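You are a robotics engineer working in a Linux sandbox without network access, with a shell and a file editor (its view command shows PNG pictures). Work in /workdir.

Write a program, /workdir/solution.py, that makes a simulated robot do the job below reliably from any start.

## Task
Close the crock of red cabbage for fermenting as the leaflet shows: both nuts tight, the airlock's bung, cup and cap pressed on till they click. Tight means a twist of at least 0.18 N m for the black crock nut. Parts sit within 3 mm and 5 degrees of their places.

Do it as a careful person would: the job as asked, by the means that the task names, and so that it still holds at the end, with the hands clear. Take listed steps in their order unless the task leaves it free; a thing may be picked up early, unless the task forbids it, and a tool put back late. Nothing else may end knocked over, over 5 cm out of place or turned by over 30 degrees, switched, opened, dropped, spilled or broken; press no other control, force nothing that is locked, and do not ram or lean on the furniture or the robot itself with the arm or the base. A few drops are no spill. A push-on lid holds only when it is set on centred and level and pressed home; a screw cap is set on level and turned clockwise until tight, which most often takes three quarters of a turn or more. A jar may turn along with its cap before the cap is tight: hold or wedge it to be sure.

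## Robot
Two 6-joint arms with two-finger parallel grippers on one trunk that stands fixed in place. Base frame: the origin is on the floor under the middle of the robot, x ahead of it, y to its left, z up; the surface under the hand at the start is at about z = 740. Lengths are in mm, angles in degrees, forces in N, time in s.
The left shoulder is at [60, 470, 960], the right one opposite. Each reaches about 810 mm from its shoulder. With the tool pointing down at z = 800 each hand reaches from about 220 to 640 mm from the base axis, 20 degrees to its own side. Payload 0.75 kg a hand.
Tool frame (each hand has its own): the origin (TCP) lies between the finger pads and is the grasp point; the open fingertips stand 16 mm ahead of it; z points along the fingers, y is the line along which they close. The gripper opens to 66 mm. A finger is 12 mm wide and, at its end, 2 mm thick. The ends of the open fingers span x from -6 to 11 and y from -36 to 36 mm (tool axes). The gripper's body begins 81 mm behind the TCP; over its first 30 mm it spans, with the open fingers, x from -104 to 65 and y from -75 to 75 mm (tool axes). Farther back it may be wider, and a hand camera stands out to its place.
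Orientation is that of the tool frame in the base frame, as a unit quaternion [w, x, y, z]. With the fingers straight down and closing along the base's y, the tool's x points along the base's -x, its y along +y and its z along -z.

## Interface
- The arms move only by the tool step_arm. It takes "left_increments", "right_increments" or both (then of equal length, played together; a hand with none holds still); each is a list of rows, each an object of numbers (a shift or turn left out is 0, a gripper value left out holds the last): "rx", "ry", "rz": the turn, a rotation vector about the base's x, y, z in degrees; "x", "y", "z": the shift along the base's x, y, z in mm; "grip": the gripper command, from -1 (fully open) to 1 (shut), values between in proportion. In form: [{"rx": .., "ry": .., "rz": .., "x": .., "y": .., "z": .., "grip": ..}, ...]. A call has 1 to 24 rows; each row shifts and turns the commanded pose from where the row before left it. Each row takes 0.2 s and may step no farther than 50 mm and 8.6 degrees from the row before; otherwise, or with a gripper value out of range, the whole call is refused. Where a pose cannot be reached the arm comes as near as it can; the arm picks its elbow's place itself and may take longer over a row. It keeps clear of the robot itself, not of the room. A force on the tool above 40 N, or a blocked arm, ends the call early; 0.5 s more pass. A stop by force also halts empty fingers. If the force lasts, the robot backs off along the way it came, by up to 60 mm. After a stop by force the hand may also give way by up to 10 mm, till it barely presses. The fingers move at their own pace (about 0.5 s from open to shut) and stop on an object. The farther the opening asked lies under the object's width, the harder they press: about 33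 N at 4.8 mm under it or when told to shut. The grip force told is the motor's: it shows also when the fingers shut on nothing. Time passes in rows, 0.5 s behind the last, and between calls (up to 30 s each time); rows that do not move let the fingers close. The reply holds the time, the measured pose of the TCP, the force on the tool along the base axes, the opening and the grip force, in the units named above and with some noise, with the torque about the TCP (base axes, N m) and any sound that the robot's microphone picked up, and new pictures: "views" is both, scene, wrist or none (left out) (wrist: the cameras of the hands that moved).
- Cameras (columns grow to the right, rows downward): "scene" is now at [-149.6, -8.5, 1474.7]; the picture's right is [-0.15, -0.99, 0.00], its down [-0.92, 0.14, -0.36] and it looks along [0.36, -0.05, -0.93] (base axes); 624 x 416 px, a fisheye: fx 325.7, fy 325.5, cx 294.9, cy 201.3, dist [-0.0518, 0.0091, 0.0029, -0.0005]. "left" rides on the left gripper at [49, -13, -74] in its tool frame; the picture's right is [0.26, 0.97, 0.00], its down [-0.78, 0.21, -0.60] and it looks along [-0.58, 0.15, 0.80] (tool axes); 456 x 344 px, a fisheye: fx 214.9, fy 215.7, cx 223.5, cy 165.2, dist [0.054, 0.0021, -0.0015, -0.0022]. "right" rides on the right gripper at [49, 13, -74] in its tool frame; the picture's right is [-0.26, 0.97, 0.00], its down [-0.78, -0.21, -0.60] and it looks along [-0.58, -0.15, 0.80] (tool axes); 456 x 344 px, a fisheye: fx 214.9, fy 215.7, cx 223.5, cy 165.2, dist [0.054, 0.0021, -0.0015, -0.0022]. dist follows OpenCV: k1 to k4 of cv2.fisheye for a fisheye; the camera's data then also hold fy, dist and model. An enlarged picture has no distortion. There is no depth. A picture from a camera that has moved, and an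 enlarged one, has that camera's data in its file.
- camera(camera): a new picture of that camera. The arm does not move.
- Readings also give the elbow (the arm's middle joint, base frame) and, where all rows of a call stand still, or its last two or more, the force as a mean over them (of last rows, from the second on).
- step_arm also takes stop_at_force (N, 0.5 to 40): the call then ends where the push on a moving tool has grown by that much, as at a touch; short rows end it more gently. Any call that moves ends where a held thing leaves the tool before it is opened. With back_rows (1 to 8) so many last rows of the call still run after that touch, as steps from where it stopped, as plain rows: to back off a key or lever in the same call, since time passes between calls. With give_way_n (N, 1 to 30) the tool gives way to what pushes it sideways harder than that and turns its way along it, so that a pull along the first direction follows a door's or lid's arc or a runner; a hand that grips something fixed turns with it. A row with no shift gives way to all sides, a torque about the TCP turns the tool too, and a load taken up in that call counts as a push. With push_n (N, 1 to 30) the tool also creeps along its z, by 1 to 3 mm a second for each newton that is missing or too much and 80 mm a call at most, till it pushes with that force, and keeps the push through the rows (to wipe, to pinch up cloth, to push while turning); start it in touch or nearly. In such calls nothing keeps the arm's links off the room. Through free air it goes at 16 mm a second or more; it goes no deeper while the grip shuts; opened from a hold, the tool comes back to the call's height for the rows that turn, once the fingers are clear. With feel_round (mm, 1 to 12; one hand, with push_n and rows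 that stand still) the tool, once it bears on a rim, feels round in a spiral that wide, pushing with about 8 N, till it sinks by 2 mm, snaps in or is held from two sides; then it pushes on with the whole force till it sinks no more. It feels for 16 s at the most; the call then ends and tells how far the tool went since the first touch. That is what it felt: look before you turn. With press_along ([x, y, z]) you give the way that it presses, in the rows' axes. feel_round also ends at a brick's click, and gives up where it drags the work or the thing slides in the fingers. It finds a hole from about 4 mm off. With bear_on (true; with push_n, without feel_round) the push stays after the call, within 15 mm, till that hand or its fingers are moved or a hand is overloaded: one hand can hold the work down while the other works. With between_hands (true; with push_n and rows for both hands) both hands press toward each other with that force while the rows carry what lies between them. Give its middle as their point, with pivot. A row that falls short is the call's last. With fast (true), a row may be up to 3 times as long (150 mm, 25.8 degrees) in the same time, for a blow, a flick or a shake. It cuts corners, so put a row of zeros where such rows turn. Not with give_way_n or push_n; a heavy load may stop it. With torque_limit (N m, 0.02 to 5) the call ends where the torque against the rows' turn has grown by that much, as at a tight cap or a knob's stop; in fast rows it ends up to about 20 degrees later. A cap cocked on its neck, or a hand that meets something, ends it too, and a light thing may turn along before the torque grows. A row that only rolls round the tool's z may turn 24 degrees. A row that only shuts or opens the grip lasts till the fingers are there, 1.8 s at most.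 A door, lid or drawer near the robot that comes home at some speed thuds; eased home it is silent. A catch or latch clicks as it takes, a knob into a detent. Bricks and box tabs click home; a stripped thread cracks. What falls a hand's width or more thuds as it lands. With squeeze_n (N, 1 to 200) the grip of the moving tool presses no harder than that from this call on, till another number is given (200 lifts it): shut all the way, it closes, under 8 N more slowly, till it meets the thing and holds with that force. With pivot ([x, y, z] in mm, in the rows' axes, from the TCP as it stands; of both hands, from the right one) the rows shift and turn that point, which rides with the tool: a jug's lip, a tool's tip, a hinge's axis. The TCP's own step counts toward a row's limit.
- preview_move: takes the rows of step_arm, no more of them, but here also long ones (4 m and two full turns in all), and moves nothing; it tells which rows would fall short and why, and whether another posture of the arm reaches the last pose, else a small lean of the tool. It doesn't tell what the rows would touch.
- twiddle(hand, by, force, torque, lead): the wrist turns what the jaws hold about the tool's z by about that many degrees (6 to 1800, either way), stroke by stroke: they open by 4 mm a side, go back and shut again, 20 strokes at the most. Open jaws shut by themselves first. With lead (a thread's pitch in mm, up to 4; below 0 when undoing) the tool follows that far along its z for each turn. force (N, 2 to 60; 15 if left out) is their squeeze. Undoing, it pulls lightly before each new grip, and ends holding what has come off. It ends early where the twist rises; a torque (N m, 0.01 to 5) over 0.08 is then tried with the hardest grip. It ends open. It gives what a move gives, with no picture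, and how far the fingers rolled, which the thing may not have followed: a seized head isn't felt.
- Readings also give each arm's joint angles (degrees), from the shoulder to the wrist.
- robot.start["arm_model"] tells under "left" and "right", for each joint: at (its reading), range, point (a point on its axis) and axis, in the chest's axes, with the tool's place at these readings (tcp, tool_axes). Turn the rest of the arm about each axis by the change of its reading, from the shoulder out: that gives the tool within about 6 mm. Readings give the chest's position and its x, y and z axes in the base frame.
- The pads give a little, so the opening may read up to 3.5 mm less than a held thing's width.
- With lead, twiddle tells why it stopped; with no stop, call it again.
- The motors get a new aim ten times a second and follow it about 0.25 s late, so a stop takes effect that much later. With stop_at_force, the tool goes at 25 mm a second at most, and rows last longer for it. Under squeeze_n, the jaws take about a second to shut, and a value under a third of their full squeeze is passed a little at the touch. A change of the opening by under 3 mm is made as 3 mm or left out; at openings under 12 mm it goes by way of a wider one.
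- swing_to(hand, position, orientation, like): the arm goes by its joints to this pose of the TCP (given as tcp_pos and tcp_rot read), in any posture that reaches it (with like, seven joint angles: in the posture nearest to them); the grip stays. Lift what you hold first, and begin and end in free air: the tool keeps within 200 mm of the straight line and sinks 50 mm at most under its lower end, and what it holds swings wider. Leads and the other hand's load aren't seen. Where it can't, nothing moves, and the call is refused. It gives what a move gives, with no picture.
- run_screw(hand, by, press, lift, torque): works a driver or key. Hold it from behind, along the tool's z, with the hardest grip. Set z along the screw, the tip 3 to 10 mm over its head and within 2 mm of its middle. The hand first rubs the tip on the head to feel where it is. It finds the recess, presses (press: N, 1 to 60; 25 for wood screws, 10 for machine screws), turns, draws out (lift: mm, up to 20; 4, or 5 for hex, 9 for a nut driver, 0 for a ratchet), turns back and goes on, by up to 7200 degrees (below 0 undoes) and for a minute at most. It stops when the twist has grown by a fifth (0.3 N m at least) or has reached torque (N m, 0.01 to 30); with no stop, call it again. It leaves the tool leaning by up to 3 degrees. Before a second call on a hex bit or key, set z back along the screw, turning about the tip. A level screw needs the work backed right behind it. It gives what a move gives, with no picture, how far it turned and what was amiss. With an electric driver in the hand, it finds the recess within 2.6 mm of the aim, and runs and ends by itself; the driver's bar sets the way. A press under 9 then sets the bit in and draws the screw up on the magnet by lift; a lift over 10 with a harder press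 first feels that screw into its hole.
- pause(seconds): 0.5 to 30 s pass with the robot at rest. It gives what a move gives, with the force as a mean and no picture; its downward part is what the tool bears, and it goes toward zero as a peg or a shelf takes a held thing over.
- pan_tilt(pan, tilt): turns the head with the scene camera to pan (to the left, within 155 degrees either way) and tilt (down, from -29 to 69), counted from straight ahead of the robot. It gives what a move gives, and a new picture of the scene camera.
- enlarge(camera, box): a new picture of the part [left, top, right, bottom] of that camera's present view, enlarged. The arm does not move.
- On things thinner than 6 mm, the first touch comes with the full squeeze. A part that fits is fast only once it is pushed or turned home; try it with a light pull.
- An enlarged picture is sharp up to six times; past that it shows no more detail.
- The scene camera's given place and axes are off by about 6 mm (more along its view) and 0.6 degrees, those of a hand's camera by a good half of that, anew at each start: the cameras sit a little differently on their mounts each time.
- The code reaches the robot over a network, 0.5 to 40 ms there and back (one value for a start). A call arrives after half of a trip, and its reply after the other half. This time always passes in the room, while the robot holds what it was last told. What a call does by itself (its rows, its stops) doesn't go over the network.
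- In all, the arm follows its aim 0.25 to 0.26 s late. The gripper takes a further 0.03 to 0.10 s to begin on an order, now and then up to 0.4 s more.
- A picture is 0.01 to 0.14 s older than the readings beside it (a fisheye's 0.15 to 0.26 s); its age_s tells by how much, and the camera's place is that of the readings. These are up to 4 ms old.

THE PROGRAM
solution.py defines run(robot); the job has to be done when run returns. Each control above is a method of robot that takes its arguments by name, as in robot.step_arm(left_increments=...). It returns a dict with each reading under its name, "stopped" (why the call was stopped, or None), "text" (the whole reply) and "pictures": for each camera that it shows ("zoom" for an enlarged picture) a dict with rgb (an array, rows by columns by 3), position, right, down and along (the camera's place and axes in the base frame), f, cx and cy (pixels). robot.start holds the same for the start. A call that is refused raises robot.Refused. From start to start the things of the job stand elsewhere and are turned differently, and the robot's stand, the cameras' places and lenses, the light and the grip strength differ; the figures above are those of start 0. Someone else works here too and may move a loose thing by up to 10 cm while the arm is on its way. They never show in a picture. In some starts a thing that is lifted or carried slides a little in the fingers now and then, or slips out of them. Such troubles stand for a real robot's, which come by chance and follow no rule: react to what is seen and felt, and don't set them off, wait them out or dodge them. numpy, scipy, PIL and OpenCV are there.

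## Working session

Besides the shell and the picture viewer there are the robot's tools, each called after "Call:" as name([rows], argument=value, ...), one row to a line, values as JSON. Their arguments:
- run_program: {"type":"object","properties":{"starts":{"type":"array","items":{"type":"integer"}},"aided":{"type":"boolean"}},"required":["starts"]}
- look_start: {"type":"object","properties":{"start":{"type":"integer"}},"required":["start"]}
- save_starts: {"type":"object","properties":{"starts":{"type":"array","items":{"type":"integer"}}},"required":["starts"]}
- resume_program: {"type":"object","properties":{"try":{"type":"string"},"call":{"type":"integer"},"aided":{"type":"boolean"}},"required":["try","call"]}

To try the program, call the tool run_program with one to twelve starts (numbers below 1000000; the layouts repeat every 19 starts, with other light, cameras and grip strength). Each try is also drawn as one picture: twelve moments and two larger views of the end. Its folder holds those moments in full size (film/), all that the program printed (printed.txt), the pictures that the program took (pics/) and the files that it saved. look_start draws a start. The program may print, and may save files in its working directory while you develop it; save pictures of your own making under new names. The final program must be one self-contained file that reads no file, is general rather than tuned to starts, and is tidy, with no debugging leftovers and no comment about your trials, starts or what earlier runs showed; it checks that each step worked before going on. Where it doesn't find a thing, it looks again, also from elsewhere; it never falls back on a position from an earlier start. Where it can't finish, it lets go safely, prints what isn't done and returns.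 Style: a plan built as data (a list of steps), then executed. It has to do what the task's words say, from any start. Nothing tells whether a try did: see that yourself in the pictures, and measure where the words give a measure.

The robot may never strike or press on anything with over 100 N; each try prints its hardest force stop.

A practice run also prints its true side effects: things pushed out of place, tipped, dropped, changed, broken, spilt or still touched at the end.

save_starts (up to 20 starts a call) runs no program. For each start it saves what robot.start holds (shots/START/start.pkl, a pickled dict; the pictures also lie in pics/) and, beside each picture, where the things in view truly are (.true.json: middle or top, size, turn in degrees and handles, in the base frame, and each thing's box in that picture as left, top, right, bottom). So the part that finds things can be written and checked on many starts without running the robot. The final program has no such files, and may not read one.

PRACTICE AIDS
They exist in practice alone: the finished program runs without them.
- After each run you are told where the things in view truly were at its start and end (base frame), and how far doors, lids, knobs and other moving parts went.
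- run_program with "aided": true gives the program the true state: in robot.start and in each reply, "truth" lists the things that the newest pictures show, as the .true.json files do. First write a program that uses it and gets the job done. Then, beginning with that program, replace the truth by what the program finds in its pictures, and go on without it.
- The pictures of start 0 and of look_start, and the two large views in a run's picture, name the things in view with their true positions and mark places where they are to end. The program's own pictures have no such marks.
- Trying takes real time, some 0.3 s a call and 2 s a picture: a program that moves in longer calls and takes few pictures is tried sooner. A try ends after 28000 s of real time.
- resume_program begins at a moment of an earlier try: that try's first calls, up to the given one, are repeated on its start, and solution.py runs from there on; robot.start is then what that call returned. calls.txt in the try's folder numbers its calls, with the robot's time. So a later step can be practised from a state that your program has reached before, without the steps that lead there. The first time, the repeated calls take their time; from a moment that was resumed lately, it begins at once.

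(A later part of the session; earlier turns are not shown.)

```bash
cd /workdir && cat parts/a_geom.py parts/b_shapes.py
```

```text
"""Closes the crock of red cabbage as its leaflet shows.

Known shapes are fitted to the edges in the pictures. One Kalman filter holds where the things are and how far
the arms and cameras truly lie from their readings. Lengths are in mm, angles in degrees, forces in N.
"""
import re
from collections import namedtuple
from functools import partial
from itertools import product

import cv2
import numpy as np
from numpy.linalg import inv, norm
from scipy.interpolate import interp1d
from scipy.spatial import ConvexHull, cKDTree
from scipy.spatial.transform import Rotation

TABLE = 740.0
SIDES = {'left': 1, 'right': -1}


class Trouble(Exception):
    """A step went wrong in a way that another try may mend."""


# ---------------------------------------------------------------- Poses (4 x 4 matrices)

def unit(v):
    return v / np.maximum(norm(v, axis=-1, keepdims=True), 1e-12)


def pose(R=np.eye(3), p=(0, 0, 0)):
    T = np.eye(4)
    T[:3, :3], T[:3, 3] = R, p
    return T


def shift(x=0., y=0., z=0.):
    return pose(p=(x, y, z))


def turn(axis, angle):
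    c, s = np.cos(np.radians(angle)), np.sin(np.radians(angle))
    i, j = {'x': (1, 2), 'y': (2, 0), 'z': (0, 1)}[axis]
    T = np.eye(4)
    T[i, i], T[i, j], T[j, i], T[j, j] = c, -s, s, c
    return T


def carry(T, X):
    return np.asarray(X, float) @ T[:3, :3].T + T[:3, 3]


def nudge(d):
    """The motion with shift d[:3] and rotation vector d[3:]."""
    return pose(cv2.Rodrigues(np.radians(d[3:6]))[0], d[:3])


def difference(A, B):
    """Shift and rotation vector from A to B, in the base's axes."""
    return np.r_[B[:3, 3] - A[:3, 3], Rotation.from_matrix(B[:3, :3] @ A[:3, :3].T).as_rotvec(degrees=True)]


def displaced(A, d):
    return pose(nudge(d)[:3, :3] @ A[:3, :3], A[:3, 3] + d[:3])


def between(A, B, share):
    return displaced(A, difference(A, B) * share)


def passed_on(T):
    """Maps a nudge of a frame to the nudge of another frame that rides on it at T."""
    back = T[:3, :3].T
    return np.block([[back, back @ np.radians(np.cross(np.eye(3), T[:3, 3]).T)], [np.zeros((3, 3)), back]])


def angle(a, b):
    return np.degrees(np.arccos(np.clip(unit(np.asarray(a, float)) @ unit(np.asarray(b, float)), -1, 1)))


def heading(v):
    return np.degrees(np.arctan2(v[1], v[0]))


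def pointing(azimuth, lean):
    """The tool pointing down, then leant so that its fingers point toward the azimuth."""
    return turn('z', azimuth) @ turn('y', 180 - lean)


# ---------------------------------------------------------------- The arm's six joints

LINKS = (('z', (0, 0, 0), 0), ('y', (0, 0, 0), 0), ('y', (59.55, 0, 300), -90),
         ('x', (300, 0, 0), 0), ('y', (0, 0, 0), 0), ('x', (0, 0, 0), 0))
FLANGE = shift(x=200) @ turn('y', 90)
MASSES = ((1, 0.79, (42, 0, 210)), (2, 0.32, (105, 0, 0)), (3, 0.41, (-50, 0, 0)), (4, 0.12, (47, 0, 0)),
          (5, 0.68, (108, 0, 22)))


def shoulder(side):
    return np.array([60., 470 * SIDES[side], 960])


def links(side, q):
    frames = [shift(*shoulder(side))]
    for (axis, offset, zero), value in zip(LINKS, q):
        frames.append(frames[-1] @ shift(*offset) @ turn(axis, value + zero))
    return frames[1:]


def forward(side, q):
    return links(side, q)[-1] @ FLANGE


def rates(frames, point):
    """How a point of the hand shifts and turns for a degree of each joint (6 x 6, base axes)."""
    axes = np.array([T[:3, 'xyz'.index(link[0])] for T, link in zip(frames, LINKS)])
    return np.c_[np.radians(np.cross(axes, point - np.array([T[:3, 3] for T in frames]))), axes].T


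def weight_torques(frames, load):
    torques = np.zeros(6)
    for last, mass, centre in MASSES + ((5, load, (205, 0, 0)),):
        torques[:last + 1] -= 0.562 * mass * rates(frames, carry(frames[last], centre))[2, :last + 1]
    return torques


def joints(side, T):
    """The joint angles for one tool pose or many, elbow up; an elbow of 11.2 is stretched out."""
    R, upper, crook = T[..., :3, :3], np.hypot(59.55, 300), np.arctan2(59.55, 300)
    w = T[..., :3, 3] - 200 * R[..., 2] - shoulder(side)
    waist, far = np.arctan2(w[..., 1], w[..., 0]), np.clip(norm(w, axis=-1), 10, upper + 300 - 1e-6)
    rise = np.arcsin(w[..., 2] / norm(w, axis=-1)) + np.arccos((upper ** 2 + far ** 2 - 300 ** 2) / (2 * upper * far))
    lift = np.pi / 2 - crook - rise
    elbow = np.pi + crook - np.arccos((upper ** 2 + 300 ** 2 - far ** 2) / (600 * upper))
    forearm = Rotation.from_euler('ZY', np.stack([waist, lift + elbow - np.pi / 2], -1)).as_matrix()
    M = forearm.swapaxes(-1, -2) @ R @ FLANGE[:3, :3].T
    return np.degrees(np.stack([waist, lift, elbow, np.arctan2(M[..., 1, 0], -M[..., 2, 0]),
                                np.arccos(np.clip(M[..., 0, 0], -1, 1)), np.arctan2(M[..., 0, 1], M[..., 0, 2])], -1))


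LOWEST = np.array([-100, -70, 27, -125, 14, -160])
HIGHEST = np.array([100, 66, 160, 125, 118, 160])
EASY = np.array([20, 15, 25, 50, 20, 50])


def strain(q):
    """0 for an easy posture, growing toward the joints' limits, infinite past them."""
    room = np.minimum(q - LOWEST, HIGHEST - q) / EASY
    return np.where(room.min(-1) < 0, np.inf, (np.maximum(1 - room, 0) ** 2).sum(-1))


# ---------------------------------------------------------------- Shapes

# Materials: their colours and speckle, and how they stand out from the table in their features.
ANY, STEEL, WHITE, BLACK, RED, BLUE, WOOD, BRINE, STONE = range(9)
COLOURS = np.array([[85, 105, 65, 0], [85, 105, 65, 0], [225, 212, 185, 0], [32, 30, 28, 0], [190, 50, 22, 0],
                    [45, 95, 150, 0], [195, 145, 75, 0], [80, 52, 32, 0], [110, 100, 85, 1]])
ON_GREEN = np.array([[0, 0, 0, 0], [0, 0, 0, 0], [1.2, 0, 2, 0], [-1.3, 0, 0, 0], [0, 2.5, 0, 0],
                     [0, -1.8, 2.2, 0], [0.25, 4, -1.5, 0], [0, 4, 0, 0], [0, 3, 3, 0.3]])


def circle(count, phase=0.):
    a = np.linspace(0, 2 * np.pi, count, endpoint=False) + phase
    return np.c_[np.cos(a), np.sin(a), 0 * a]


def along(a, b, step):
    return np.linspace(a, b, int(np.ceil(norm(b - a) / step)) + 1)


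class Lathe:
    """A turned body. The profile (r, z) runs outward, up and inward again; creases are corners seen face on."""

    def __init__(self, profile, look=ANY, creases=(), at=(0, 0), solid=True, drawn=True):
        self.v, self.at = np.array(profile, float), np.array([*at, 0.])
        self.look, self.creases, self.solid, self.drawn = look, creases, solid, drawn
        self.d = np.diff(self.v, axis=0)
        self.n = unit(self.d)[:, ::-1] * [1, -1]

    def points(self, step):
        rings = np.concatenate([along(a, b, step)[1:] for a, b in zip(self.v, self.v[1:]) if norm(b - a) > 1.2])
        return np.concatenate([circle(int(6.3 * r / step) + 4, z) * r + [0, 0, z] for r, z in rings]) + self.at

    def edges(self, eye, step):
        """Yields the points, tangents, normals and looks of the edges that face the eye."""
        eye = eye - self.at
        for i in range(1, len(self.v) - 1):
            (r, z), n0, n1 = self.v[i], self.n[i - 1], self.n[i]
            out = circle(int(np.clip(6.3 * r / step, 20, 200)), i)
            X, T = out * r + [0, 0, z], out[:, [1, 0, 2]] * [-1, 1, 0]
            N0, N1 = out * n0[0] + [0, 0, n0[1]], out * n1[0] + [0, 0, n1[1]]
            seen0, seen1 = (N0 * (eye - X)).sum(1) > 0, (N1 * (eye - X)).sum(1) > 0
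            if n0[0] * n1[1] - n0[1] * n1[0] > 0:
                k = seen0 != seen1
                yield X[k] + self.at, T[k], (N0 + N1)[k], self.look
            if i in self.creases:
                k = seen0 & seen1
                yield X[k] + self.at, T[k], (N0 + N1)[k], ANY
        for (r, z), d, n in zip(self.v, self.d, self.n):
            if n[0] < 0.7 or d[1] < 2.5:
                continue
            grazing = (r - n[1] * (eye[2] - z) / n[0]) / max(np.hypot(*eye[:2]), 1e-6)
            if abs(grazing) < 0.98:
                count = max(1, int(d[1] / step))
                t = (np.arange(count)[:, None] + 0.5) / count
                for a in np.arctan2(eye[1], eye[0]) + np.arccos(grazing) * np.array([1, -1]):
                    out = np.array([np.cos(a), np.sin(a), 0])
                    T = out * d[0] + [0, 0, d[1]]
                    yield (out * r + [0, 0, z] + t * T + self.at, unit(T) + 0 * t,
                           out * n[0] + [0, 0, n[1]] + 0 * t, self.look)

    def hides(self, X, eye):
        hit = np.zeros(len(X), bool)
        if not self.solid:
            return hit
        D, far, X = unit(eye - X), norm(eye - X, axis=1)[:, None], X - self.at
        dd, xd, xx = [(a[:, :2] * b[:, :2]).sum(1)[:, None] for a, b in ((D, D), (X, D), (X, X))]
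        rise = np.where(self.d[:, 1] == 0, 1e-4, self.d[:, 1])
        r0, r1 = self.v[:-1, 0] + self.d[:, 0] / rise * (X[:, 2:] - self.v[:-1, 1]), self.d[:, 0] / rise * D[:, 2:]
        a, b, c = dd - r1 * r1 + 1e-12, xd - r0 * r1, xx - r0 * r0
        square = b * b - a * c
        for sign in (1, -1):
            t = (-b + sign * np.sqrt(np.maximum(square, 0))) / a
            share = (X[:, 2:] + t * D[:, 2:] - self.v[:-1, 1]) / rise
            hit |= ((square > 0) & (t > 0.5) & (t < far) & (share > 0) & (share < 1)).any(1)
        return hit


class Block:
    """A convex body, given by its corners. Its edges count only beyond a radius."""
    solid = True

    def __init__(self, corners, look=BLACK, beyond=np.inf):
        self.v, self.look, self.beyond, self.drawn = np.array(corners, float), look, beyond, beyond < np.inf
        hull = ConvexHull(self.v)
        self.planes = np.unique(hull.equations.round(6), axis=0)
        self.faces, self.sides = hull.simplices, []
        for f, near in enumerate(hull.neighbors):
            for g in near[near > f]:
                n0, n1 = hull.equations[f, :3], hull.equations[g, :3]
                if n0 @ n1 < 0.99999:
                    i, j = set(hull.simplices[f]) & set(hull.simplices[g])
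                    self.sides.append((self.v[i], self.v[j], n0, n1))

    def points(self, step):
        X = np.concatenate([along(p, q, step / 2) for a, b, c in self.v[self.faces]
                            for p, q in np.linspace([a, a], [b, c], int(2 * np.ptp(self.v, axis=0).max() / step) + 2)])
        return np.r_[self.v, X[np.unique((X / step).round(), axis=0, return_index=True)[1]]]

    def distance(self, X):
        return (X @ self.planes[:, :3].T + self.planes[:, 3]).max(-1)

    def edges(self, eye, step):
        for a, b, n0, n1 in self.sides:
            count = int(norm(b - a) / step)
            if count and (n0 @ (eye - a) > 0) != (n1 @ (eye - a) > 0):
                X = a + (np.arange(count)[:, None] + 0.5) / count * (b - a)
                X = X[norm(X[:, :2], axis=1) >= self.beyond]
                yield X, unit(b - a) + 0 * X, n0 + n1 + 0 * X, self.look

    def hides(self, X, eye):
        gap, rate = X @ self.planes[:, :3].T + self.planes[:, 3], unit(eye - X) @ self.planes[:, :3].T
        t = -gap / np.where(np.abs(rate) < 1e-9, 1e-9, rate)
        enter, leave = np.where(rate < 0, t, 0).max(1), np.where(rate >= 0, t, 1e9).min(1)
        return (leave > enter + 0.05) & (leave > 0.5) & (enter < norm(eye - X, axis=1))


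class Placed:
    """A body at the pose T."""

    def __init__(self, body, T, drawn):
        self.body, self.T, self.back, self.look, self.drawn = body, T, inv(T), body.look, body.drawn and drawn

    def edges(self, eye, step):
        for X, tangents, normals, look in self.body.edges(carry(self.back, eye), step):
            yield carry(self.T, X), tangents @ self.back[:3, :3], normals @ self.back[:3, :3], look

    def hides(self, X, eye):
        return self.body.hides(carry(self.back, X), carry(self.back, eye))


def box(x, y, z, look=BLACK, beyond=np.inf):
    return Block(list(product(x, y, z)), look, beyond)


def ring(inner, outer, height, chamfer):
    return [(inner, 0), (outer - chamfer, 0), (outer, chamfer), (outer, height - chamfer),
            (outer - chamfer, height), (inner, height), (inner, 0), (inner + 0.1, 0)]


def fingers(width):
    """Both fingers at this opening, in the tool's frame: tip, shank and foot of each."""
    def section(z, sign):
        t = (16 - z) / 61
        return list(product((-1.85 - 21.8 * t, 8.1 + 11.9 * t),
                            sign * (width / 2 + np.array([6 * t, 1.7 + 27.3 * t])), [z]))
    return [body for sign in (1, -1) for body in (
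        Block(section(16, sign) + section(-16, sign), beyond=0), Block(section(-15, sign) + section(-47, sign)),
        box((-24, 30), sign * (width / 2 + np.array([5, 30])), (-84, -46)))]


HAND_BODY = [box((-26, 32), (-76, 76), (-114, -81)), box((-105, -55), (-23, 23), (-140, -90)),
             box((-60, 25), (-25, 25), (-145, -110)), box((30, 63), (-25, 25), (-92, -62)),
             box((-24, 24), (-30, 30), (-230, -140))]
FOREARM = box((0, 300), (-32, 32), (-28, 28))
ROBOT_DECK = box((-300, 180), (-640, 640), (TABLE, 836))

# mark: a telling patch: its colour against the table's, its inner and outer radius, and its height.
# period: the turn that changes nothing (0: any). rests, props: its tilts when lying free, and when held up by something.
# A grip has a width, a depth between the fingertips, heights to choose from, and a distance from the axis. The jaws
# may shut by `give` more than the width. Heights past the second are good only for a move on the table.
Grip = namedtuple('Grip', 'width depth heights offset give soft', defaults=(0, 6, False))
Kind = namedtuple('Kind', 'shape mark grip mass period rests props', defaults=(None, 0.01, 0, (0,), ()))
STUD = 95.2
KINDS = {
    'leaflet': Kind(
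        [Block([(x, y + t, z) for x, (y, z), t in product((-210, 210), ((-97, 76), (51, 333.5)), (0, 1))], WHITE, 0),
         box((-186, 186), (-106, 60), (0, 68), WOOD)],
        ((0.75, 0.17, 0.17), 0, 170, 200), period=360),
    'crock': Kind(
        [Lathe([(0, 0), (70, 0), (73, 3), (73, 92.5)], BRINE, drawn=False),
         Lathe([(61.05, 90), (61.05, 50), (0, 50)], BRINE, drawn=False),
         Lathe([(72, 92.5), (77.9, 92.5), (78.1, 92.8), (78.1, 100.5), (77.9, 100.7), (64.7, 100.7), (64.7, 106.2),
                (64.2, 106.7), (61.1, 106.7), (61.05, 106.6), (61.05, 90), (61.05, 89)], WHITE, (10,)),
         *[box((s * 68, s * 106), (-8.5, 8.5), (76.8, 87.5), STEEL, 79) for s in (1, -1)],
         *[Lathe([(3, 87.5), (3, 131.2), (1.8, 132.7), (0, 132.7)], STEEL, at=(s * STUD, 0)) for s in (1, -1)]],
        ((0.54, 0.21, 0.05), 61, 78, 102), period=180),
    'lid': Kind(
        [Lathe([(12.2, 0), (76.55, 0), (78, 1.45), (78, 9.55), (76.55, 11), (22.9, 11)], WOOD),
         Lathe([(22.9, 11), (22.9, 27.25), (22.15, 28), (12.2, 28), (12.2, 0)], WOOD, (3,)),
         *[box((s * 70, s * 110), (-13.9, 13.9), (0, 10), WOOD, 79) for s in (1, -1)],
         *[Lathe([(6, 10.05), (3.9, 10.05), (3.9, 0)], ANY, (1,), (s * STUD, 0), False) for s in (1, -1)]],
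        ((0.2, 0.37, -0.2), 0, 78, 10), Grip(46, 7, (21,)), 0.15, 180),
    'press': Kind(
        [Lathe(ring(0, 58, 5.07, 0.5)[:6], WHITE), Lathe([(8.9, 5.07), (8.9, 40), (6.9, 42), (0, 42)], WHITE)],
        ((0.58, 0.17, 0.16), 0, 58, 5), Grip(18, 8, (28, 34)), 0.06),
    'gasket': Kind([Lathe(ring(67, 76.9, 8.6, 0.5), RED)], ((-0.25, 0.9, -0.54), 66, 78, 6), Grip(10, 3, (7,), 72), 0.04),
    'weight': Kind([Lathe(ring(10.7, 27, 24, 1.8)[:7], STONE)], ((0.08, 0.18, 0.17), 0, 30, 16), Grip(54, 8, (14,)), 0.12,
                   rests=(0, 90)),
    'cap': Kind([Lathe([(0, 0), (23, 0), (23, 19), (21, 21), (0, 21)], RED)], ((-0.43, 1.47, 0), 0, 25, 14),
                Grip(46, 7, (13,)), rests=(0, 90)),
    'bung': Kind(
        [Lathe([(5.3, 0), (10.05, 0), (10.4, 0.35), (10.4, 13.1), (16.6, 13.1), (17, 13.5), (17, 23.6), (16.6, 24),
                (5.3, 24), (5.3, 0)], BLUE, (8,))],
        ((-0.09, -0.42, 0.64), 0, 18, 18), Grip(34, 4, (21.5,), give=12, soft=True), rests=(0, 64, 180)),
    'nut': Kind(
        [Lathe([(3.4, 0), (7.8, 0), (7.8, 5.9), (13.7, 5.9), (14.7, 6.9), (14.7, 17), (13.7, 18), (3.4, 18),
                (3.4, 0)], BLACK, (7,))],
        ((-0.8, 0.21, 0.19), 0, 16, 13), Grip(29.5, 6, (12, 13, 8)), rests=(0, 90, 180)),
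    'float': Kind([Lathe([(0, 0), (11, 0), (11, 35.5), (8.5, 38), (0, 38)], WHITE, (3,))], ((0.52, 0.16, 0.16), 0, 15, 20),
                  Grip(22, 4, (34,)), rests=(0, 90)),
    'cup': Kind(
        [Lathe([(0, 0), (3.4, 0), (4.9, 1.3), (4.9, 16), (19, 16), (19, 49), (22, 49), (22, 52), (19, 52), (19, 59.1),
                (18.2, 60), (16.8, 60), (16.8, 20), (0, 20)], WHITE), Lathe([(5, 20), (5, 62), (0, 62)], drawn=False)],
        ((0.5, 0.11, 0.2), 0, 25, 28), Grip(41, 7, (38, 28, 51), give=9), rests=(85, 180), props=(0, 98)),
    'holder': Kind([box((-24, 24), (-24, 24), (0, 21), WOOD, 0),
                    Lathe([(8, 21.05), (5.8, 21.05), (5.8, 5)], ANY, (1,), solid=False)],
                   ((0.2, 0.37, -0.2), 0, 28, 14), period=90),
}
```

```bash
cd /workdir && cat parts/c_vision.py parts/d_belief.py
```

```text
# ---------------------------------------------------------------- Fitting shapes to pictures

def features(pixels):
    """Log brightness, red - green, blue - green, and speckle."""
    red, green, blue, speckle = np.moveaxis(pixels, -1, 0)
    total = red + green + blue + 30
    return np.stack([np.log(total), (red - green) / total, (blue - green) / total, speckle], -1)


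def speckle_of(rgb):
    corners = cv2.cornerMinEigenVal(np.log(cv2.GaussianBlur(rgb, (0, 0), 1).sum(-1) + 30), 7)
    speckle = np.clip((np.sqrt(np.abs(corners)) - 0.012) / 0.028, 0, 1)
    return cv2.GaussianBlur(cv2.erode(cv2.dilate(speckle, np.ones((5, 5))), np.ones((9, 9))), (0, 0), 1)


def contrasts():
    """The weights for a change of features that tell each material from each other one behind it."""
    gap = features(COLOURS)[:, None] - features(COLOURS)
    weights = gap / np.square([0.7, 0.06, 0.06, 0.4])
    weights /= (weights * gap).sum(-1, keepdims=True) + 1e-9
    weights[:, [ANY, STEEL]], weights[[ANY, STEEL]] = ON_GREEN[:, None], 0
    return weights


CONTRAST = contrasts()


def strength(change, contrast):
    """How much a change of features, from outside to inside, looks like the edge. With no contrast, any does."""
    signed = np.maximum((change * contrast[:, None]).sum(-1), 0)
    return np.where(contrast.any(1)[:, None], signed, norm(change * [0.9, 2.5, 2.5, 0], axis=-1))


def camera_pose(data):
    axes = np.array([data['right'], data['down'], data['along']]).T
    return pose(Rotation.from_matrix(axes).as_matrix(), data['position'])


def fisheye_pixel(lens, X):
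    off = np.arctan2(norm(X[:, :2], axis=1), X[:, 2])[:, None]
    bent = off * (1 + lens['dist'][0] * off ** 2 + lens['dist'][1] * off ** 4)
    return unit(X[:, :2]) * bent * lens['f'] + [lens['cx'], lens['cy']]


def sample(image, uv):
    uv = np.clip(uv, -9, 9999).astype(np.float32)
    return cv2.remap(image, uv[..., 0], uv[..., 1], cv2.INTER_LINEAR, borderMode=cv2.BORDER_REPLICATE)


class Picture:
    """An enlarged picture; T is the camera's pose as the robot tells it."""

    def __init__(self, data):
        self.rgb, self.T = np.asarray(data['rgb'], np.float32), camera_pose(data)
        self.f, self.c = data['f'], np.array([data['cx'], data['cy']]) - 0.5
        self.pixels = np.dstack([self.rgb, speckle_of(self.rgb)])
        self.size, self.slopes = np.array(self.rgb.shape[1::-1]), {}

    def slope(self, blur):
        if blur not in self.slopes:
            F = cv2.GaussianBlur(features(cv2.GaussianBlur(self.pixels, (0, 0), 0.8)), (0, 0), blur)
            self.slopes[blur] = [2.5 * blur * np.gradient(F, axis=k) for k in (1, 0)]
        return self.slopes[blur]

    def pixel(self, X):
        return X[..., :2] / np.maximum(X[..., 2:], 1e-3) * self.f + self.c

    def shows(self, uv):
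        return ((uv > 3) & (uv < self.size - 4)).all(-1)


class Outline:
    """The edge points of a shape that a picture should show; `where` is the shape's pose in the camera."""

    def __init__(self, pic, shape, where, others):
        eye = inv(where)[:3, 3]
        step = np.clip(7 * norm(eye) / pic.f, 0.8, 12)
        found = [e for body in shape if body.drawn for e in body.edges(eye, step)]
        X, T, N = [np.concatenate([e[i] for e in found] + [np.zeros((0, 3))]) for i in range(3)]
        look = np.concatenate([np.full(len(e[0]), e[3]) for e in found] + [np.zeros(0, int)])
        out = unit(np.cross(T, eye - X))
        out *= np.sign((out * N).sum(1, keepdims=True) + 1e-9)
        P = carry(where, X)
        keep = (P[:, 2] > 15) & pic.shows(pic.pixel(P))
        for body in shape:
            keep[keep] = ~body.hides((X + 0.12 * out)[keep], eye)
        for other, at in others:
            back = inv(at)
            for body in other:
                keep[keep] = ~body.hides(carry(back @ where, (X + 0.3 * out)[keep]), back[:3, 3])
        beyond = (X + 0.7 * out + 300 * unit(X + 0.7 * out - eye))[keep]
        behind = np.full(len(beyond), ANY)
        for other, at in [*others, (shape, where)]:
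            back = inv(at)
            for body in other:
                behind[body.hides(carry(back @ where, beyond), back[:3, 3])] = body.look
        self.pic, self.X, self.uv, self.look = pic, X[keep], pic.pixel(P[keep]), look[keep]
        self.contrast = CONTRAST[self.look, behind]
        self.worth = np.where(self.contrast.any(1) | (self.look == STEEL), 1, np.where(self.look == ANY, 0.25, 0.1))
        self.t = unit(pic.pixel(carry(where, (X + 0.05 * T)[keep])) - self.uv)
        self.n = self.t[:, ::-1] * [1, -1]
        self.n *= np.sign(((pic.pixel(carry(where, (X + 0.05 * out)[keep])) - self.uv) * self.n).sum(1, keepdims=True))

    def moved(self, where):
        """How far each point moves across its edge (pixels) when the shape stands at `where`."""
        return ((self.pic.pixel(carry(where, self.X)) - self.uv) * self.n).sum(1)

    def rates(self, where):
        return np.array([self.moved(where @ nudge(d)) - self.moved(where) for d in np.eye(6) * 0.01]).T / 0.01

    def score(self, where, nudges, blur):
        """For each of many nudges, how well the edge points would lie on edges."""
        k = np.linspace(0, len(self.X) - 1, min(110, len(self.X))).astype(int)
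        R = where[:3, :3] @ Rotation.from_rotvec(nudges[:, 3:], degrees=True).as_matrix()
        uv = self.pic.pixel(self.X[k] @ R.swapaxes(1, 2) + carry(where, nudges[:, :3])[:, None]).swapaxes(0, 1)
        gx, gy = [sample(g, uv) for g in self.pic.slope(blur)]
        power = strength(-gx * self.n[k, :1, None] - gy * self.n[k, 1:, None], self.contrast[k])
        return np.average(np.where(self.pic.shows(uv), power / (power + 0.3), 0.15), 0, self.worth[k])

    def search(self, reach):
        """Finds, across each edge point, up to three likely edges within `reach` pixels."""
        s = np.arange(-reach - 3, reach + 4)
        line = self.uv[:, None] + s[:, None] * self.n[:, None]
        pixels = sum(sample(self.pic.pixels, line + k * self.t[:, None]) for k in (-2, -0.7, 0.7, 2)) / 4
        F, rgb = features(pixels), pixels[..., :3]
        power = strength(F[:, :-4] + F[:, 1:-3] - F[:, 3:-1] - F[:, 4:], self.contrast) / 2
        sharp = norm(rgb[:, :-4] + 2 * rgb[:, 1:-3] - 2 * rgb[:, 3:-1] - rgb[:, 4:], axis=-1)
        sharp = np.where((self.look == STONE)[:, None], 400 * power, sharp)
        a, b, c = sharp[:, :-2], sharp[:, 1:-1], sharp[:, 2:]
        power = np.where((b > a) & (b >= c) & (b > 12), power[:, 1:-1], 0)
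        best = np.argsort(-power, 1)[:, :3]
        rows = np.arange(len(best))[:, None]
        self.offset = (s[3:-3] + (a - c) / np.minimum(2 * (a - 2 * b + c), -1e-6))[rows, best]
        self.trust = np.clip((power[rows, best] - 0.04) / 0.2, 0, 1)

    def match(self, where, slack):
        """The misses (pixels) to the likeliest edges, and their weights."""
        miss = self.offset - self.moved(where)[:, None]
        weight = self.trust / (1 + (miss / slack / np.where(self.look == STONE, 2, 1)[:, None]) ** 2) ** 2
        rows, best = np.arange(len(miss)), weight.argmax(1)
        return miss[rows, best], weight[rows, best]


Fit = namedtuple('Fit', 'quality support nudge info outline')
NO_FIT = Fit(0., 0., np.zeros(6), np.zeros((6, 6)), None)
FEWEST_POINTS = 14


def rough_fit(outline, where, S):
    """A random search, ever finer, for the nudge within the covariance S that puts the outline on edges."""
    A = outline.rates(where)
    spread = np.sqrt(((A @ S) * A).sum(1).max())
    size = np.ptp(outline.uv, axis=0).max()
    draw, root = np.random.default_rng(0), np.linalg.cholesky(S)
    seeds, scale, count = np.zeros((1, 6)), 1.3, int(np.clip(spread ** 2 * 8, 300, 3000))
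    while spread * scale > 2:
        blur = float(np.clip(np.round(min(spread * scale / 3, size / 12)), 1.5, 7))
        tried = np.r_[seeds, np.repeat(seeds, count, 0) + draw.normal(size=(len(seeds) * count, 6)) * scale]
        score = outline.score(where, tried @ root.T, blur) - 0.002 * (tried ** 2).sum(1)
        seeds, scale, count = tried[np.argsort(-score)[:8]], scale * 0.4, 45
    return root @ seeds[0]


def fit_shape(pic, shape, where, S, others=()):
    """Fits a shape whose pose in the camera is `where`, with covariance S. The quality runs from 0 to 1."""
    outline = Outline(pic, shape, where, others)
    if len(outline.X) < FEWEST_POINTS:
        return NO_FIT
    y, prior = rough_fit(outline, where, S), inv(S)
    for reach, slacks in ((9, (5, 3.5, 2.5)), (5, (2.5, 1.8, 1.5, 1.5))):
        outline = Outline(pic, shape, where @ nudge(y), others)
        if len(outline.X) < FEWEST_POINTS:
            return NO_FIT
        outline.search(reach)
        A = outline.rates(where @ nudge(y))
        for slack in slacks:
            miss, weight = outline.match(where @ nudge(y), slack)
            info = A.T @ (A * weight[:, None])
            y = y + np.linalg.solve(info + prior, A.T @ (weight * miss) - prior @ y)
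    support = weight @ outline.worth
    return Fit(support / (outline.worth.sum() + 3), support, y, info, outline)


# ---------------------------------------------------------------- What is believed, and how surely

class Belief:
    """The joint covariance of all frames' errors. Each frame takes up its own corrections."""

    def __init__(self):
        self.P, self.frames = np.zeros((0, 0)), []

    def enter(self, frame, sigma):
        frame.belief, frame.index = self, len(self.P) + np.arange(len(sigma))
        self.P = np.pad(self.P, (0, len(sigma)))
        self.P[frame.index, frame.index] = np.square(sigma)
        self.frames.append(frame)

    def fade(self, index, kept, added):
        self.P[index] *= kept
        self.P[:, index] *= kept
        self.P[np.ix_(index, index)] += added

    def correct(self, H, S, y, info):
        """Takes in that H x, of covariance S, is best put at y, given news of the weight `info`."""
        cross = self.P @ H.T
        step = cross @ np.linalg.solve(S, y)
        self.P -= cross @ info @ np.linalg.solve(np.eye(6) + S @ info, cross.T)
        self.P = (self.P + self.P.T) / 2
        for frame in self.frames:
            frame.absorb(step[frame.index])


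class Frame:
    """A pose on a parent frame, or in the room."""

    def __init__(self, belief, local, sigma, parent=None):
        self.local, self.parent = local, parent
        belief.enter(self, sigma)

    @property
    def T(self):
        return self.local if self.parent is None else self.parent.T @ self.local

    def absorb(self, step):
        self.local = self.local @ nudge(step)

    def jacobian(self):
        J = np.zeros((6, len(self.belief.P)))
        J[:, self.index] = np.eye(6)
        return J if self.parent is None else J + passed_on(self.local) @ self.parent.jacobian()

    def seen_from(self, other):
        """This frame's pose in the other, and how that hangs on the errors."""
        if other is None:
            return self.T, self.jacobian()
        local = inv(other.T) @ self.T
        return local, self.jacobian() - passed_on(local) @ other.jacobian()

    def attach(self, parent):
        self.local, J = self.seen_from(parent)
        self.parent, P = parent, self.belief.P
        P[self.index] = J @ P
        P[:, self.index] = P @ J.T

    def spin(self, yaw):
        """Turns the frame about its own z axis, along with its errors."""
        self.local, P = self.local @ turn('z', yaw), self.belief.P
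        P[self.index] = passed_on(turn('z', yaw)) @ P[self.index]
        P[:, self.index] = P[:, self.index] @ passed_on(turn('z', yaw)).T

    def doubt(self, sigma):
        """The covariance, in this frame's axes, of shifts and turns with these spreads about the base's axes."""
        R = np.kron(np.eye(2), self.T[:3, :3])
        return R.T @ np.diag(np.square(sigma)) @ R

    def loosen(self, sigma):
        self.belief.fade(self.index, 1, self.doubt(sigma))

    def put(self, local, sigma, parent=None):
        self.local, self.parent = local, parent
        self.belief.fade(self.index, 0, self.doubt(sigma))


class HandFrame:
    """Where a hand truly is, given its readings."""
    SPREAD = np.r_[1, 1, 1, 3, 3, 4,                # the joints' offsets
                   0, 0.2, 0.3, 1, 1, 0,            # their sag, for each N m
                   [0.004] * 6,                     # the scale of their readings
                   1.5, 1.5, 1.5, 0.2, 0.2, 0.2,    # the place of the shoulder
                   0.8, 0.8, 0.8, 0.2, 0.2, 0.2]    # a rest that changes along the way
    MIDDLE = np.array([0, 30, 70, 0, 60, 0])

    def __init__(self, belief, side, read):
        self.side, self.read, self.load, self.errors = side, read, 0., np.zeros(30)
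        belief.enter(self, self.SPREAD)
        self.absorb(0)

    def chain(self, read):
        q = joints(self.side, read)
        terms = np.array([np.ones(6), weight_torques(links(self.side, q), self.load), q - self.MIDDLE])
        at = shift(*shoulder(self.side))
        base = at @ nudge(self.errors[18:24]) @ inv(at)
        return [base @ T for T in links(self.side, q + (terms * self.errors[:18].reshape(3, 6)).sum(0))], terms

    def true(self, read):
        return self.chain(read)[0][-1] @ FLANGE @ nudge(self.errors[24:])

    def reading_for(self, T):
        read = T @ inv(self.T) @ self.read
        for _ in range(3):
            read = read @ inv(self.true(read)) @ T
        return read

    def absorb(self, step):
        self.errors = self.errors + step
        self.T = self.true(self.read)

    def take_reading(self, read):
        d = difference(self.read, read)
        kept = np.exp(-(norm(d[:3]) + 3 * norm(d[3:])) / 200)
        self.belief.fade(self.index[24:], kept, np.diag((1 - kept ** 2) * self.SPREAD[24:] ** 2))
        self.read = read
        self.absorb(np.r_[np.zeros(24), (kept - 1) * self.errors[24:]])

    def jacobian(self):
        frames, terms = self.chain(self.read)
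        by_joint = np.kron(np.eye(2), self.T[:3, :3].T) @ rates(frames, self.T[:3, 3])
        J = np.zeros((6, len(self.belief.P)))
        J[:, self.index] = np.hstack([by_joint * t for t in terms]
                                     + [passed_on(shift(*-shoulder(self.side)) @ self.T), np.eye(6)])
        return J


class Thing(Frame):
    def __init__(self, belief, name, kind):
        super().__init__(belief, np.eye(4), np.zeros(6))
        self.name, self.kind, self.known = name, kind, False
        step = np.clip(max(np.abs(body.v).max() for body in kind.shape) / 16, 4, 20)
        self.cloud = np.concatenate([body.points(step) for body in kind.shape if body.solid])
        self.middle = np.array([0, 0, self.cloud[:, 2].max() / 2])
        self.radius = norm(self.cloud - self.middle, axis=1).max()
        self.lying = next((tilt for tilt in kind.rests if tilt % 180), 0)

    @property
    def root(self):
        """The lowest thing of the stack that it is part of."""
        return self.parent.root if isinstance(self.parent, Thing) else self

    @property
    def stack(self):
        """The thing and all that lies on it, from the bottom up."""
        riders = [frame for frame in self.belief.frames if isinstance(frame, Thing) and frame.parent is self]
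        return sorted([self] + [thing for rider in riders for thing in rider.stack], key=lambda thing: thing.T[2, 3])

    def shape(self, company):
        """Its bodies and those of other things, as one. What lies deep inside it has no edges."""
        return self.kind.shape + [Placed(body, T, thing.root is not self or T[2, 3] > self.kind.mark[3] - 20)
                                  for thing in company if thing is not self
                                  for T in [inv(self.T) @ thing.T] for body in thing.kind.shape]

    @property
    def mark(self):
        """The mark of the topmost thing of its stack that covers it."""
        top = [thing for thing in self.stack if thing.kind.mark[2] >= self.kind.mark[2]][-1]
        return (*top.kind.mark[:3], top.kind.mark[3] + top.T[2, 3] - self.T[2, 3])

    @property
    def centre(self):
        return carry(self.T, self.middle)

    @property
    def tilt(self):
        return angle(self.T[:3, 2], (0, 0, 1))

    def resting(self, xy, tilt=0, yaw=0):
        """Its pose on the table, with its middle over xy."""
        T = turn('z', yaw) @ turn('y', tilt) @ shift(*-self.middle)
        low = min(carry(T, self.cloud)[:, 2].min(), carry(T, [0, 0, 0])[2])
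        return shift(*xy[:2], TABLE - low) @ T
```

```bash
cd /workdir && cat parts/f_arm.py parts/g_choose.py
```

```text
# ---------------------------------------------------------------- Keeping clear

class Hand:
    """The hand's bulk at an opening, with what it holds. All but the fingertips keep a wider berth."""

    def __init__(self, width, held=None):
        self.blocks = fingers(width) + HAND_BODY
        berth = [0, 2, 6] * 2 + [8] * len(HAND_BODY)
        if held is not None:
            low, high = held.cloud.min(0), held.cloud.max(0)
            self.blocks.append(Block(carry(held.local, list(product(*zip(low, high))))))
            berth.append(0)
        self.planes = np.concatenate([block.planes - [0, 0, 0, gap] for block, gap in zip(self.blocks, berth)])
        self.firsts = np.cumsum([0] + [len(block.planes) for block in self.blocks[:-1]])
        self.corners = np.concatenate([block.v for block in self.blocks])
        self.berth = np.repeat(berth, 8)

    def room(self, T, cloud):
        """The least gap to the table, the robot's deck and the points of the cloud."""
        corners = carry(T, self.corners)
        gap = (np.minimum(corners[:, 2] - TABLE, ROBOT_DECK.distance(corners) - 6) - self.berth).min()
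        X = carry(inv(T), cloud[((cloud > corners.min(0) - 40) & (cloud < corners.max(0) + 40)).all(1)])
        if len(X):
            gap = min(gap, np.maximum.reduceat(self.planes[:, :3] @ X.T + self.planes[:, 3:], self.firsts).min())
        return gap


def cloud_of(things):
    return np.concatenate([carry(thing.T, thing.cloud) for thing in things] + [np.zeros((0, 3))])


# ---------------------------------------------------------------- Moving an arm

class Arm:
    """Moves one hand to true poses. The aim (the command, as joint angles) allows for droop and friction."""
    FRICTION = np.array([0.12, 1.05, 0.3, 0.12, 0.12, 0.12])
    SCATTER = np.array([0.04, 0.3, 0.5, 0.15, 0.3, 0.15])
    SOFTNESS = np.array([0.45, 0.34, 0.16, 1.6, 0.9, 4])
    REACH = 585

    def __init__(self, sight, side):
        self.sight, self.side, self.frame, self.reply = sight, side, sight.hands[side], sight.robot.start
        self.robot = sight.robot #DEV
        self.aim, self.droop, self.held = self.q, np.array([0, 0.5, 0.2, 0, 0, 0]), None
        self.home = shift(270, 490 * SIDES[side], 1070) @ pointing(0, 10)

    @property
    def q(self):
        return joints(self.side, self.frame.read)

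    @property
    def T(self):
        return self.frame.T

    @property
    def foot(self):
        return (self.held or self).T

    @property
    def width(self):
        return self.sight.widths[self.side]

    def joints_for(self, T):
        return joints(self.side, self.frame.reading_for(T))

    @property
    def parked(self):
        return norm(difference(self.T, self.home)[:3]) < 40

    @property
    def push(self):
        return self.reply[self.side + '_force'][2]

    def send(self, rows, **options):
        for first in range(0, len(rows), 24):
            self.reply = self.sight.ask('step_arm', **{self.side + '_increments': rows[first:first + 24]}, **options)
            if self.reply['stopped']:
                break
        return self.reply['stopped']

    def aim_at(self, aims, stride=40, rest=1, **options):
        """Leads the command through these joint angles."""
        poses, rows = [forward(self.side, aim) for aim in [self.aim, *aims]], []
        for A, B in zip(poses, poses[1:]):
            d = difference(A, B)
            count = int(max(norm(d[:3]) / stride, norm(d[3:]) / 8)) + 1
            rows += [dict(zip(('x', 'y', 'z', 'rx', 'ry', 'rz'), map(float, d / count)))] * count
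        stopped = self.send(rows + [{'x': 0}] * rest, **options)
        self.aim = aims[-1]
        if stopped:
            self.aim = self.q
            raise Trouble('the %s arm was stopped: %s' % (self.side, stopped))

    def follow(self, path, rest=1):
        """Runs through these joint angles in free air."""
        aims, last = [], self.q
        lead = np.clip(self.aim + self.droop - last, -self.FRICTION, self.FRICTION)
        for q in path:
            moves = np.abs(q - last) > self.SCATTER
            lead = np.where(moves, self.FRICTION * np.sign(q - last), lead)
            aims += [q + lead] if aims else [last + lead, q + lead]
            last = np.where(moves, q, last)
        self.aim_at(list(aims - self.droop), rest=rest)
        lead = self.aim + self.droop - self.q
        self.droop -= lead - np.clip(lead, -self.FRICTION, self.FRICTION)

    def anchor(self):
        """Makes sure that the robot's command is the aim: an error in it would swing round with every roll."""
        self.aim = np.clip(self.aim, LOWEST - 2, HIGHEST + 2)
        T = forward(self.side, self.aim)
        self.sight.ask('swing_to', hand=self.side, position=T[:3, 3].tolist(),
                       orientation=np.roll(Rotation.from_matrix(T[:3, :3]).as_quat(), 1).tolist(),
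                       like=list(self.reply[self.side + '_joint angles']))

    def miss(self, T):
        """The shift and turn from the hand's pose to T, at the foot of what it holds."""
        foot = np.eye(4) if self.held is None else self.held.local
        return difference(self.T @ foot, T @ foot)

    def aside(self, T):
        return norm(self.miss(T)[[0, 1, 5]])

    def askew(self, T):
        return norm(self.miss(T)[3:5])

    def mend(self, T, height=False):
        """Joint steps that bring the hand over T, or to its height too. The shoulder rests, as it would stick."""
        J = rates(self.frame.chain(self.frame.read)[0], self.foot[:3, 3])
        weighed = J.T * [1, 1, 0.5 * height, 0.5, 0.5, 2]
        sloth = np.diag([0.1, 1e4, 0.1 if height else 1e4, 0.1, 0.1, 0.1])
        return np.linalg.solve(weighed @ J + sloth, weighed @ self.miss(T))

    def steer(self, T, down=0., gain=0.6, rest=0):
        """Leads the command so far down, and by a share of what the hand lies aside of T."""
        self.aim_at([self.aim + gain * self.mend(T) + self.joints_for(shift(z=-down) @ self.T) - self.q], rest=rest)
        if VERBOSE > 1: print('  steer', self.robot.n, -self.miss(T), self.q[1:3], self.reply[self.side + '_force']) #DEV

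    def line_up(self, T, tolerance):
        for _ in range(7):
            if self.aside(T) < tolerance:
                break
            self.steer(T)

    def lower(self, T, pace=3., force=7.):
        """Goes straight down to T; tells whether it bears on something before."""
        heights, pushes = [-self.miss(T)[2]], []
        for _ in range(int(max(heights[0], 0) / pace) + 12):
            if heights[-1] < 1:
                break
            self.steer(T, np.clip(0.7 * heights[-1], 1, pace))
            heights.append(-self.miss(T)[2])
            pushes.append(self.push)
            if len(pushes) > 2 and np.mean(pushes[-2:]) > force and heights[-3] - heights[-1] < 0.6 * pace:
                return True
        return False

    def relax(self):
        self.aim_at([self.q - self.droop])

    def press(self, T, done):
        """Pushes straight down ever harder, keeping over T, until a little after it is done or the push is firm."""
        pushes, more = [0, 0], 3
        while more and len(pushes) < 36 and np.mean(pushes[-2:]) < 32:
            if done() and norm(self.reply[self.side + '_force']) > 27:
                break
            more -= done()
            J = rates(self.frame.chain(self.frame.read)[0], self.foot[:3, 3])
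            try:
                self.aim_at([self.aim - 2 * self.SOFTNESS * np.degrees(J[2]) / 1000 + 0.7 * self.mend(T)], rest=0)
            except Trouble:
                break
            pushes.append(self.push)
            print('  press', self.robot.n, -self.miss(T), self.reply[self.side + '_force'], self.width) #DEV
        self.relax()

    def line(self, A, B, pace):
        d = difference(A, B)
        count = int(max(norm(d[:3]) / pace, norm(d[3:]) / 5)) + 1
        return [self.joints_for(between(A, B, (k + 1) / count)) for k in range(count)]

    def move(self, T, tolerance=3, pace=12):
        """Goes straight to T, and corrects until it is there."""
        for _ in range(6):
            self.follow(self.line(self.T, T, pace))
            miss = difference(self.T, T)
            if norm(miss[:3] * [1, 1, 0.6]) < tolerance and norm(miss[3:]) < tolerance:
                break
        return miss

    def sink(self, T):
        """Comes down to T in one go, which leaves the joints' slack taken up for going on down."""
        self.follow(self.line(self.T, T, 6))

    def rise(self, height, tolerance=8):
        self.move(self.within_reach(shift(z=height) @ self.T), tolerance, 8)

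    def within_reach(self, T):
        wrist = T[:3, 3] - 200 * T[:3, 2] - shoulder(self.side)
        excess = max(0, norm(wrist[:2]) - np.sqrt(max(self.REACH ** 2 - wrist[2] ** 2, 0)))
        return shift(*-excess * unit(wrist[:2])) @ T

    def ascent(self, T, height, room):
        """The corners of a way up from T to the height. It first steps out from under what would be in the way."""
        def corners(aside):
            out = self.within_reach(shift(*aside) @ T)
            return [T, out, self.within_reach(shift(z=max(0, height - T[2, 3])) @ out)]

        def least_room(way):
            return min(room(between(A, B, share)) for A, B in zip(way, way[1:])
                       for share in np.linspace(1, 0, int(norm(difference(A, B)[:3]) / 15) + 1, endpoint=False))
        need, best = min(12, room(T)) - 2, None
        for aside in [(0, 0)] + [far * way[:2] for far in (25, 50, 90) for way in np.roll(circle(8), 4, 0)]:
            gap = least_room(corners(aside))
            best = max(best or (gap, 0, 0), (gap, *aside))
            if gap > need:
                break
        return corners(best[1:])

    def travel(self, T, tolerance=6):
        """Goes up, across and down to T, as low as is clear of all things."""
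        self.anchor()
        room = partial(Hand(self.width, self.held).room, cloud=cloud_of(self.sight.known(self.held)))
        need = np.clip(min(room(self.T), room(T)) + 4, 12, 25)
        for height in range(760, 1200, 30):
            up, down = self.ascent(self.T, height, room), self.ascent(T, height, room)[::-1]
            qa, qb = self.joints_for(up[-1]), self.joints_for(down[0])
            count = int(max(np.abs(qb - qa).max() / 4, norm(difference(up[-1], down[0])[:3]) / 22)) + 1
            across = qa + (qb - qa) * (0.5 - 0.5 * np.cos(np.linspace(0, np.pi, count + 1)[1:, None]))
            if all(room(self.frame.true(forward(self.side, q))) > need for q in across):
                break
        rising, falling = [[q for A, B in zip(way, way[1:]) for q in self.line(A, B, 15)] for way in (up, down)]
        self.follow(rising + list(across) + falling, rest=2)
        miss = difference(self.T, T)
        if norm(miss[:3]) > tolerance:
            miss = self.move(T, tolerance)
        if norm(miss[:3]) > 20:
            raise Trouble('the %s hand falls short by %.0f mm' % (self.side, norm(miss[:3])))

    def grips(self, thing):
        return -4 < thing.kind.grip.width - self.width < thing.kind.grip.give

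    @property
    def squashes(self):
        """Whether the held thing is pressed out of the shape by which it is known."""
        return self.held.kind.grip.soft and self.width < self.held.kind.grip.width - 3.5

    def hold(self, thing):
        self.held, self.frame.load = thing, thing.kind.mass if thing else 0
        self.frame.absorb(0)
        if thing:
            thing.attach(self.frame)

    def open(self, width):
        self.send([{'grip': float(np.clip(1 - width / 33, -1, 1))}, {'x': 0}])

    def release(self):
        """Opens as wide as there is room for; on the wall of a ring, only a little."""
        cloud, widths = cloud_of(self.sight.known(self.held)), np.minimum(self.width + np.array([30, 22, 16, 12]), OPEN)
        if self.held and self.held.kind.grip.offset:
            self.open(self.held.kind.grip.width + 5.5)
        else:
            self.open(next((width for width in widths if Hand(width).room(self.T, cloud) > 2), self.width + 9))
        self.hold(None)

    def shut(self, squeeze=200):
        self.send([{'grip': 1}] + [{'x': 0}] * 3, squeeze_n=squeeze)

    def park(self):
        if not self.parked:
            self.travel(self.home, 20)


# ---------------------------------------------------------------- Choosing arm and grasp

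LEANS = np.arange(-180, 180, 7.5)
YAWS = np.arange(0, 360, 15)
OPEN = 66
Way = namedtuple('Way', 'cost side thing grasp goal')
Stop = namedtuple('Stop', 'T cost blockers')


def grasps(grip):
    """The hand's poses on a thing, by hold, lean and yaw."""
    pad = shift(-2.8, 0, grip.depth - 16)
    holds = [[shift(0, side * grip.offset, height) @ pointing(0, lean) @ pad for lean in LEANS]
             for height in grip.heights for side in ((1, -1) if grip.offset else (0,))]
    return np.array([turn('z', yaw) for yaw in YAWS]) @ np.array(holds)[:, :, None]


def posture_costs(side, poses, lift):
    """How awkward it is to come down on each of these poses from `lift` above. A stretched arm is unsteady."""
    flat = poses.reshape(-1, 4, 4)
    low, high = joints(side, flat), joints(side, shift(z=lift) @ flat)
    costs = strain(low) + 0.5 * strain(high) + (low[:, 3] / 120) ** 2 + (low[:, 5] / 200) ** 2
    costs += (np.maximum(70 - low[:, 2], 0) / 17) ** 2
    return costs.reshape(poses.shape[:-2])


def room_costs(poses, costs, hand, cloud):
    """Adds how tight it is for the hand at each pose. As a last resort it may use up a little of its berth."""
    costs = np.where((poses[..., 2, :3] @ hand.corners.T + poses[..., 2, 3:]).min(-1) > TABLE + 0.5, costs, np.inf)
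    for k in map(tuple, np.argwhere(np.isfinite(costs))):
        gap = hand.room(poses[k], cloud)
        if gap > -2:
            gap = min(gap, hand.room(shift(z=35) @ poses[k], cloud))
        costs[k] += 4 / (gap + 0.5) if gap > 0.3 else 6.5 - 5 * gap if gap > -2 else np.inf
    return costs


def opening(grip):
    return min(OPEN, grip.width + 14)


class Chooser:
    """Finds the hand and grasp that take a thing to its goal, if need be by way of a stop on the table."""

    def __init__(self, sight, thing, goal, lift):
        self.sight, self.thing, self.goal, self.grip = sight, thing, goal, thing.kind.grip
        self.grasps, self.tilt = grasps(self.grip), thing.lying if thing.tilt > 45 else 0
        self.level = np.eye(4) if thing.kind.period else turn('z', heading(thing.T[2, :2]))
        self.picks = self.costs(thing.T @ self.level, 50, opening(self.grip))
        self.puts = self.costs(goal, lift, self.grip.width + 7, np.where(abs(LEANS) < 70, (LEANS / 40) ** 2, np.inf)[:, None])
        for costs in self.puts.values():
            costs[2:] = np.inf

    def costs(self, T, lift, width=None, extra=0, gone=()):
        """For each hand, what each grasp costs on the thing at T. Without a width, room is not minded."""
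        poses, found = T @ self.grasps, {}
        for side in SIDES:
            costs = posture_costs(side, poses, lift) + 6 * poses[..., 2, 1] ** 2 + extra
            if width:
                cloud = np.r_[cloud_of(self.sight.known(self.thing, *gone)), carry(T, self.thing.cloud)]
                costs = room_costs(poses, costs, Hand(width), cloud)
            found[side] = costs
        return found

    def hop(self, picks, puts, goal):
        """The best way from a pick to a put with one hold."""
        ways = []
        for side in SIDES:
            put = puts[side]
            if self.thing.kind.period:
                total = picks[side] + np.minimum(put, np.roll(put, len(YAWS) // 2, -1))
            else:
                total = picks[side] + put.min(-1, keepdims=True)
            best = np.unravel_index(total.argmin(), total.shape)
            ways.append(Way(total[best], side, self.thing, self.level @ self.grasps[best], goal))
        return min(ways, key=lambda way: way.cost)

    def stops(self, reserved):
        """Places on the table that a hand fit to pick and one fit to put both reach. Much smaller things may make way."""
        thing, found = self.thing, []
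        places = np.array([xy for xy in product(range(260, 720, 12), range(-400, 400, 12))
                           if self.sight.inside_table(xy) > thing.radius / 2 + 25])
        for costs in (self.picks, self.puts):
            places = places[np.any([(norm(places - shoulder(side)[:2], axis=1) < 745) & np.isfinite(costs[side].min())
                                    for side in SIDES], 0)]
        small = [other for other in self.sight.known() if other.kind.grip and other.parent is None
                 and other.radius < 0.5 * thing.radius and not other.tilt > 45]
        clouds = [np.r_[cloud_of(self.sight.known(thing, *small)), reserved]] + [cloud_of([other]) for other in small]
        trees = [cKDTree(cloud[:, :2]) for cloud in clouds]
        for yaw in range(0, 360 if self.tilt else thing.kind.period or 1, 30) if len(places) else ():
            T = thing.resting((0, 0), self.tilt, yaw)
            plan = carry(T, thing.cloud)[:, :2]
            plan = plan[np.unique((plan / 10).round(), axis=0, return_index=True)[1]]
            gaps = np.array([tree.query(places[:, None] + plan, distance_upper_bound=60)[0].min(1) for tree in trees])
            for xy, gap in zip(places, gaps.T):
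                blockers = [other for other, near in zip(small, gap[1:] <= 11) if near]
                if gap[0] > 11:
                    found.append(Stop(shift(*xy) @ T, 1.5 + 8 / (gap[gap > 11].min() - 8) + 2.5 * len(blockers), blockers))
        return [found[k] for k in np.random.default_rng(0).permutation(len(found))[:700]]

    def by_stop(self, stop, width=None, extra=0):
        there = self.costs(stop.T, 50, width, extra, stop.blockers)
        first = self.hop(self.picks, there, stop.T)
        return first._replace(cost=first.cost + stop.cost + self.hop(there, self.puts, self.goal).cost)

    def detour(self, reserved=np.zeros((0, 3))):
        """The first move of the best way by a stop: that of the thing itself, or of another that has to make way."""
        alone, width = self.thing.resting((600, 0), self.tilt), opening(self.grip)
        bare = room_costs(alone @ self.grasps, np.zeros(self.grasps.shape[:3]), Hand(width), carry(alone, self.thing.cloud))
        likely = sorted(self.stops(reserved), key=lambda stop: self.by_stop(stop, extra=bare).cost)[:36:3]
        way, stop = min([(self.by_stop(stop, width), stop) for stop in likely], key=lambda pair: pair[0].cost,
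                        default=(Way(np.inf, *[None] * 4), None))
        if np.isfinite(way.cost) and stop.blockers:
            taken = carry(stop.T @ np.diag([1.2, 1.2, 1, 1]), self.thing.cloud)
            first = Chooser(self.sight, stop.blockers[0], shift(*self.goal[:2, 3], TABLE + 170), 20).detour(taken)
            return first._replace(cost=way.cost if np.isfinite(first.cost) else np.inf)
        return way

    def best(self):
        way = self.hop(self.picks, self.puts, self.goal)
        if way.cost > 6.5:
            way = min(way, self.detour(), key=lambda way: way.cost)
        if not np.isfinite(way.cost):
            raise Trouble('no grasp reaches the ' + self.thing.name)
        return way
```

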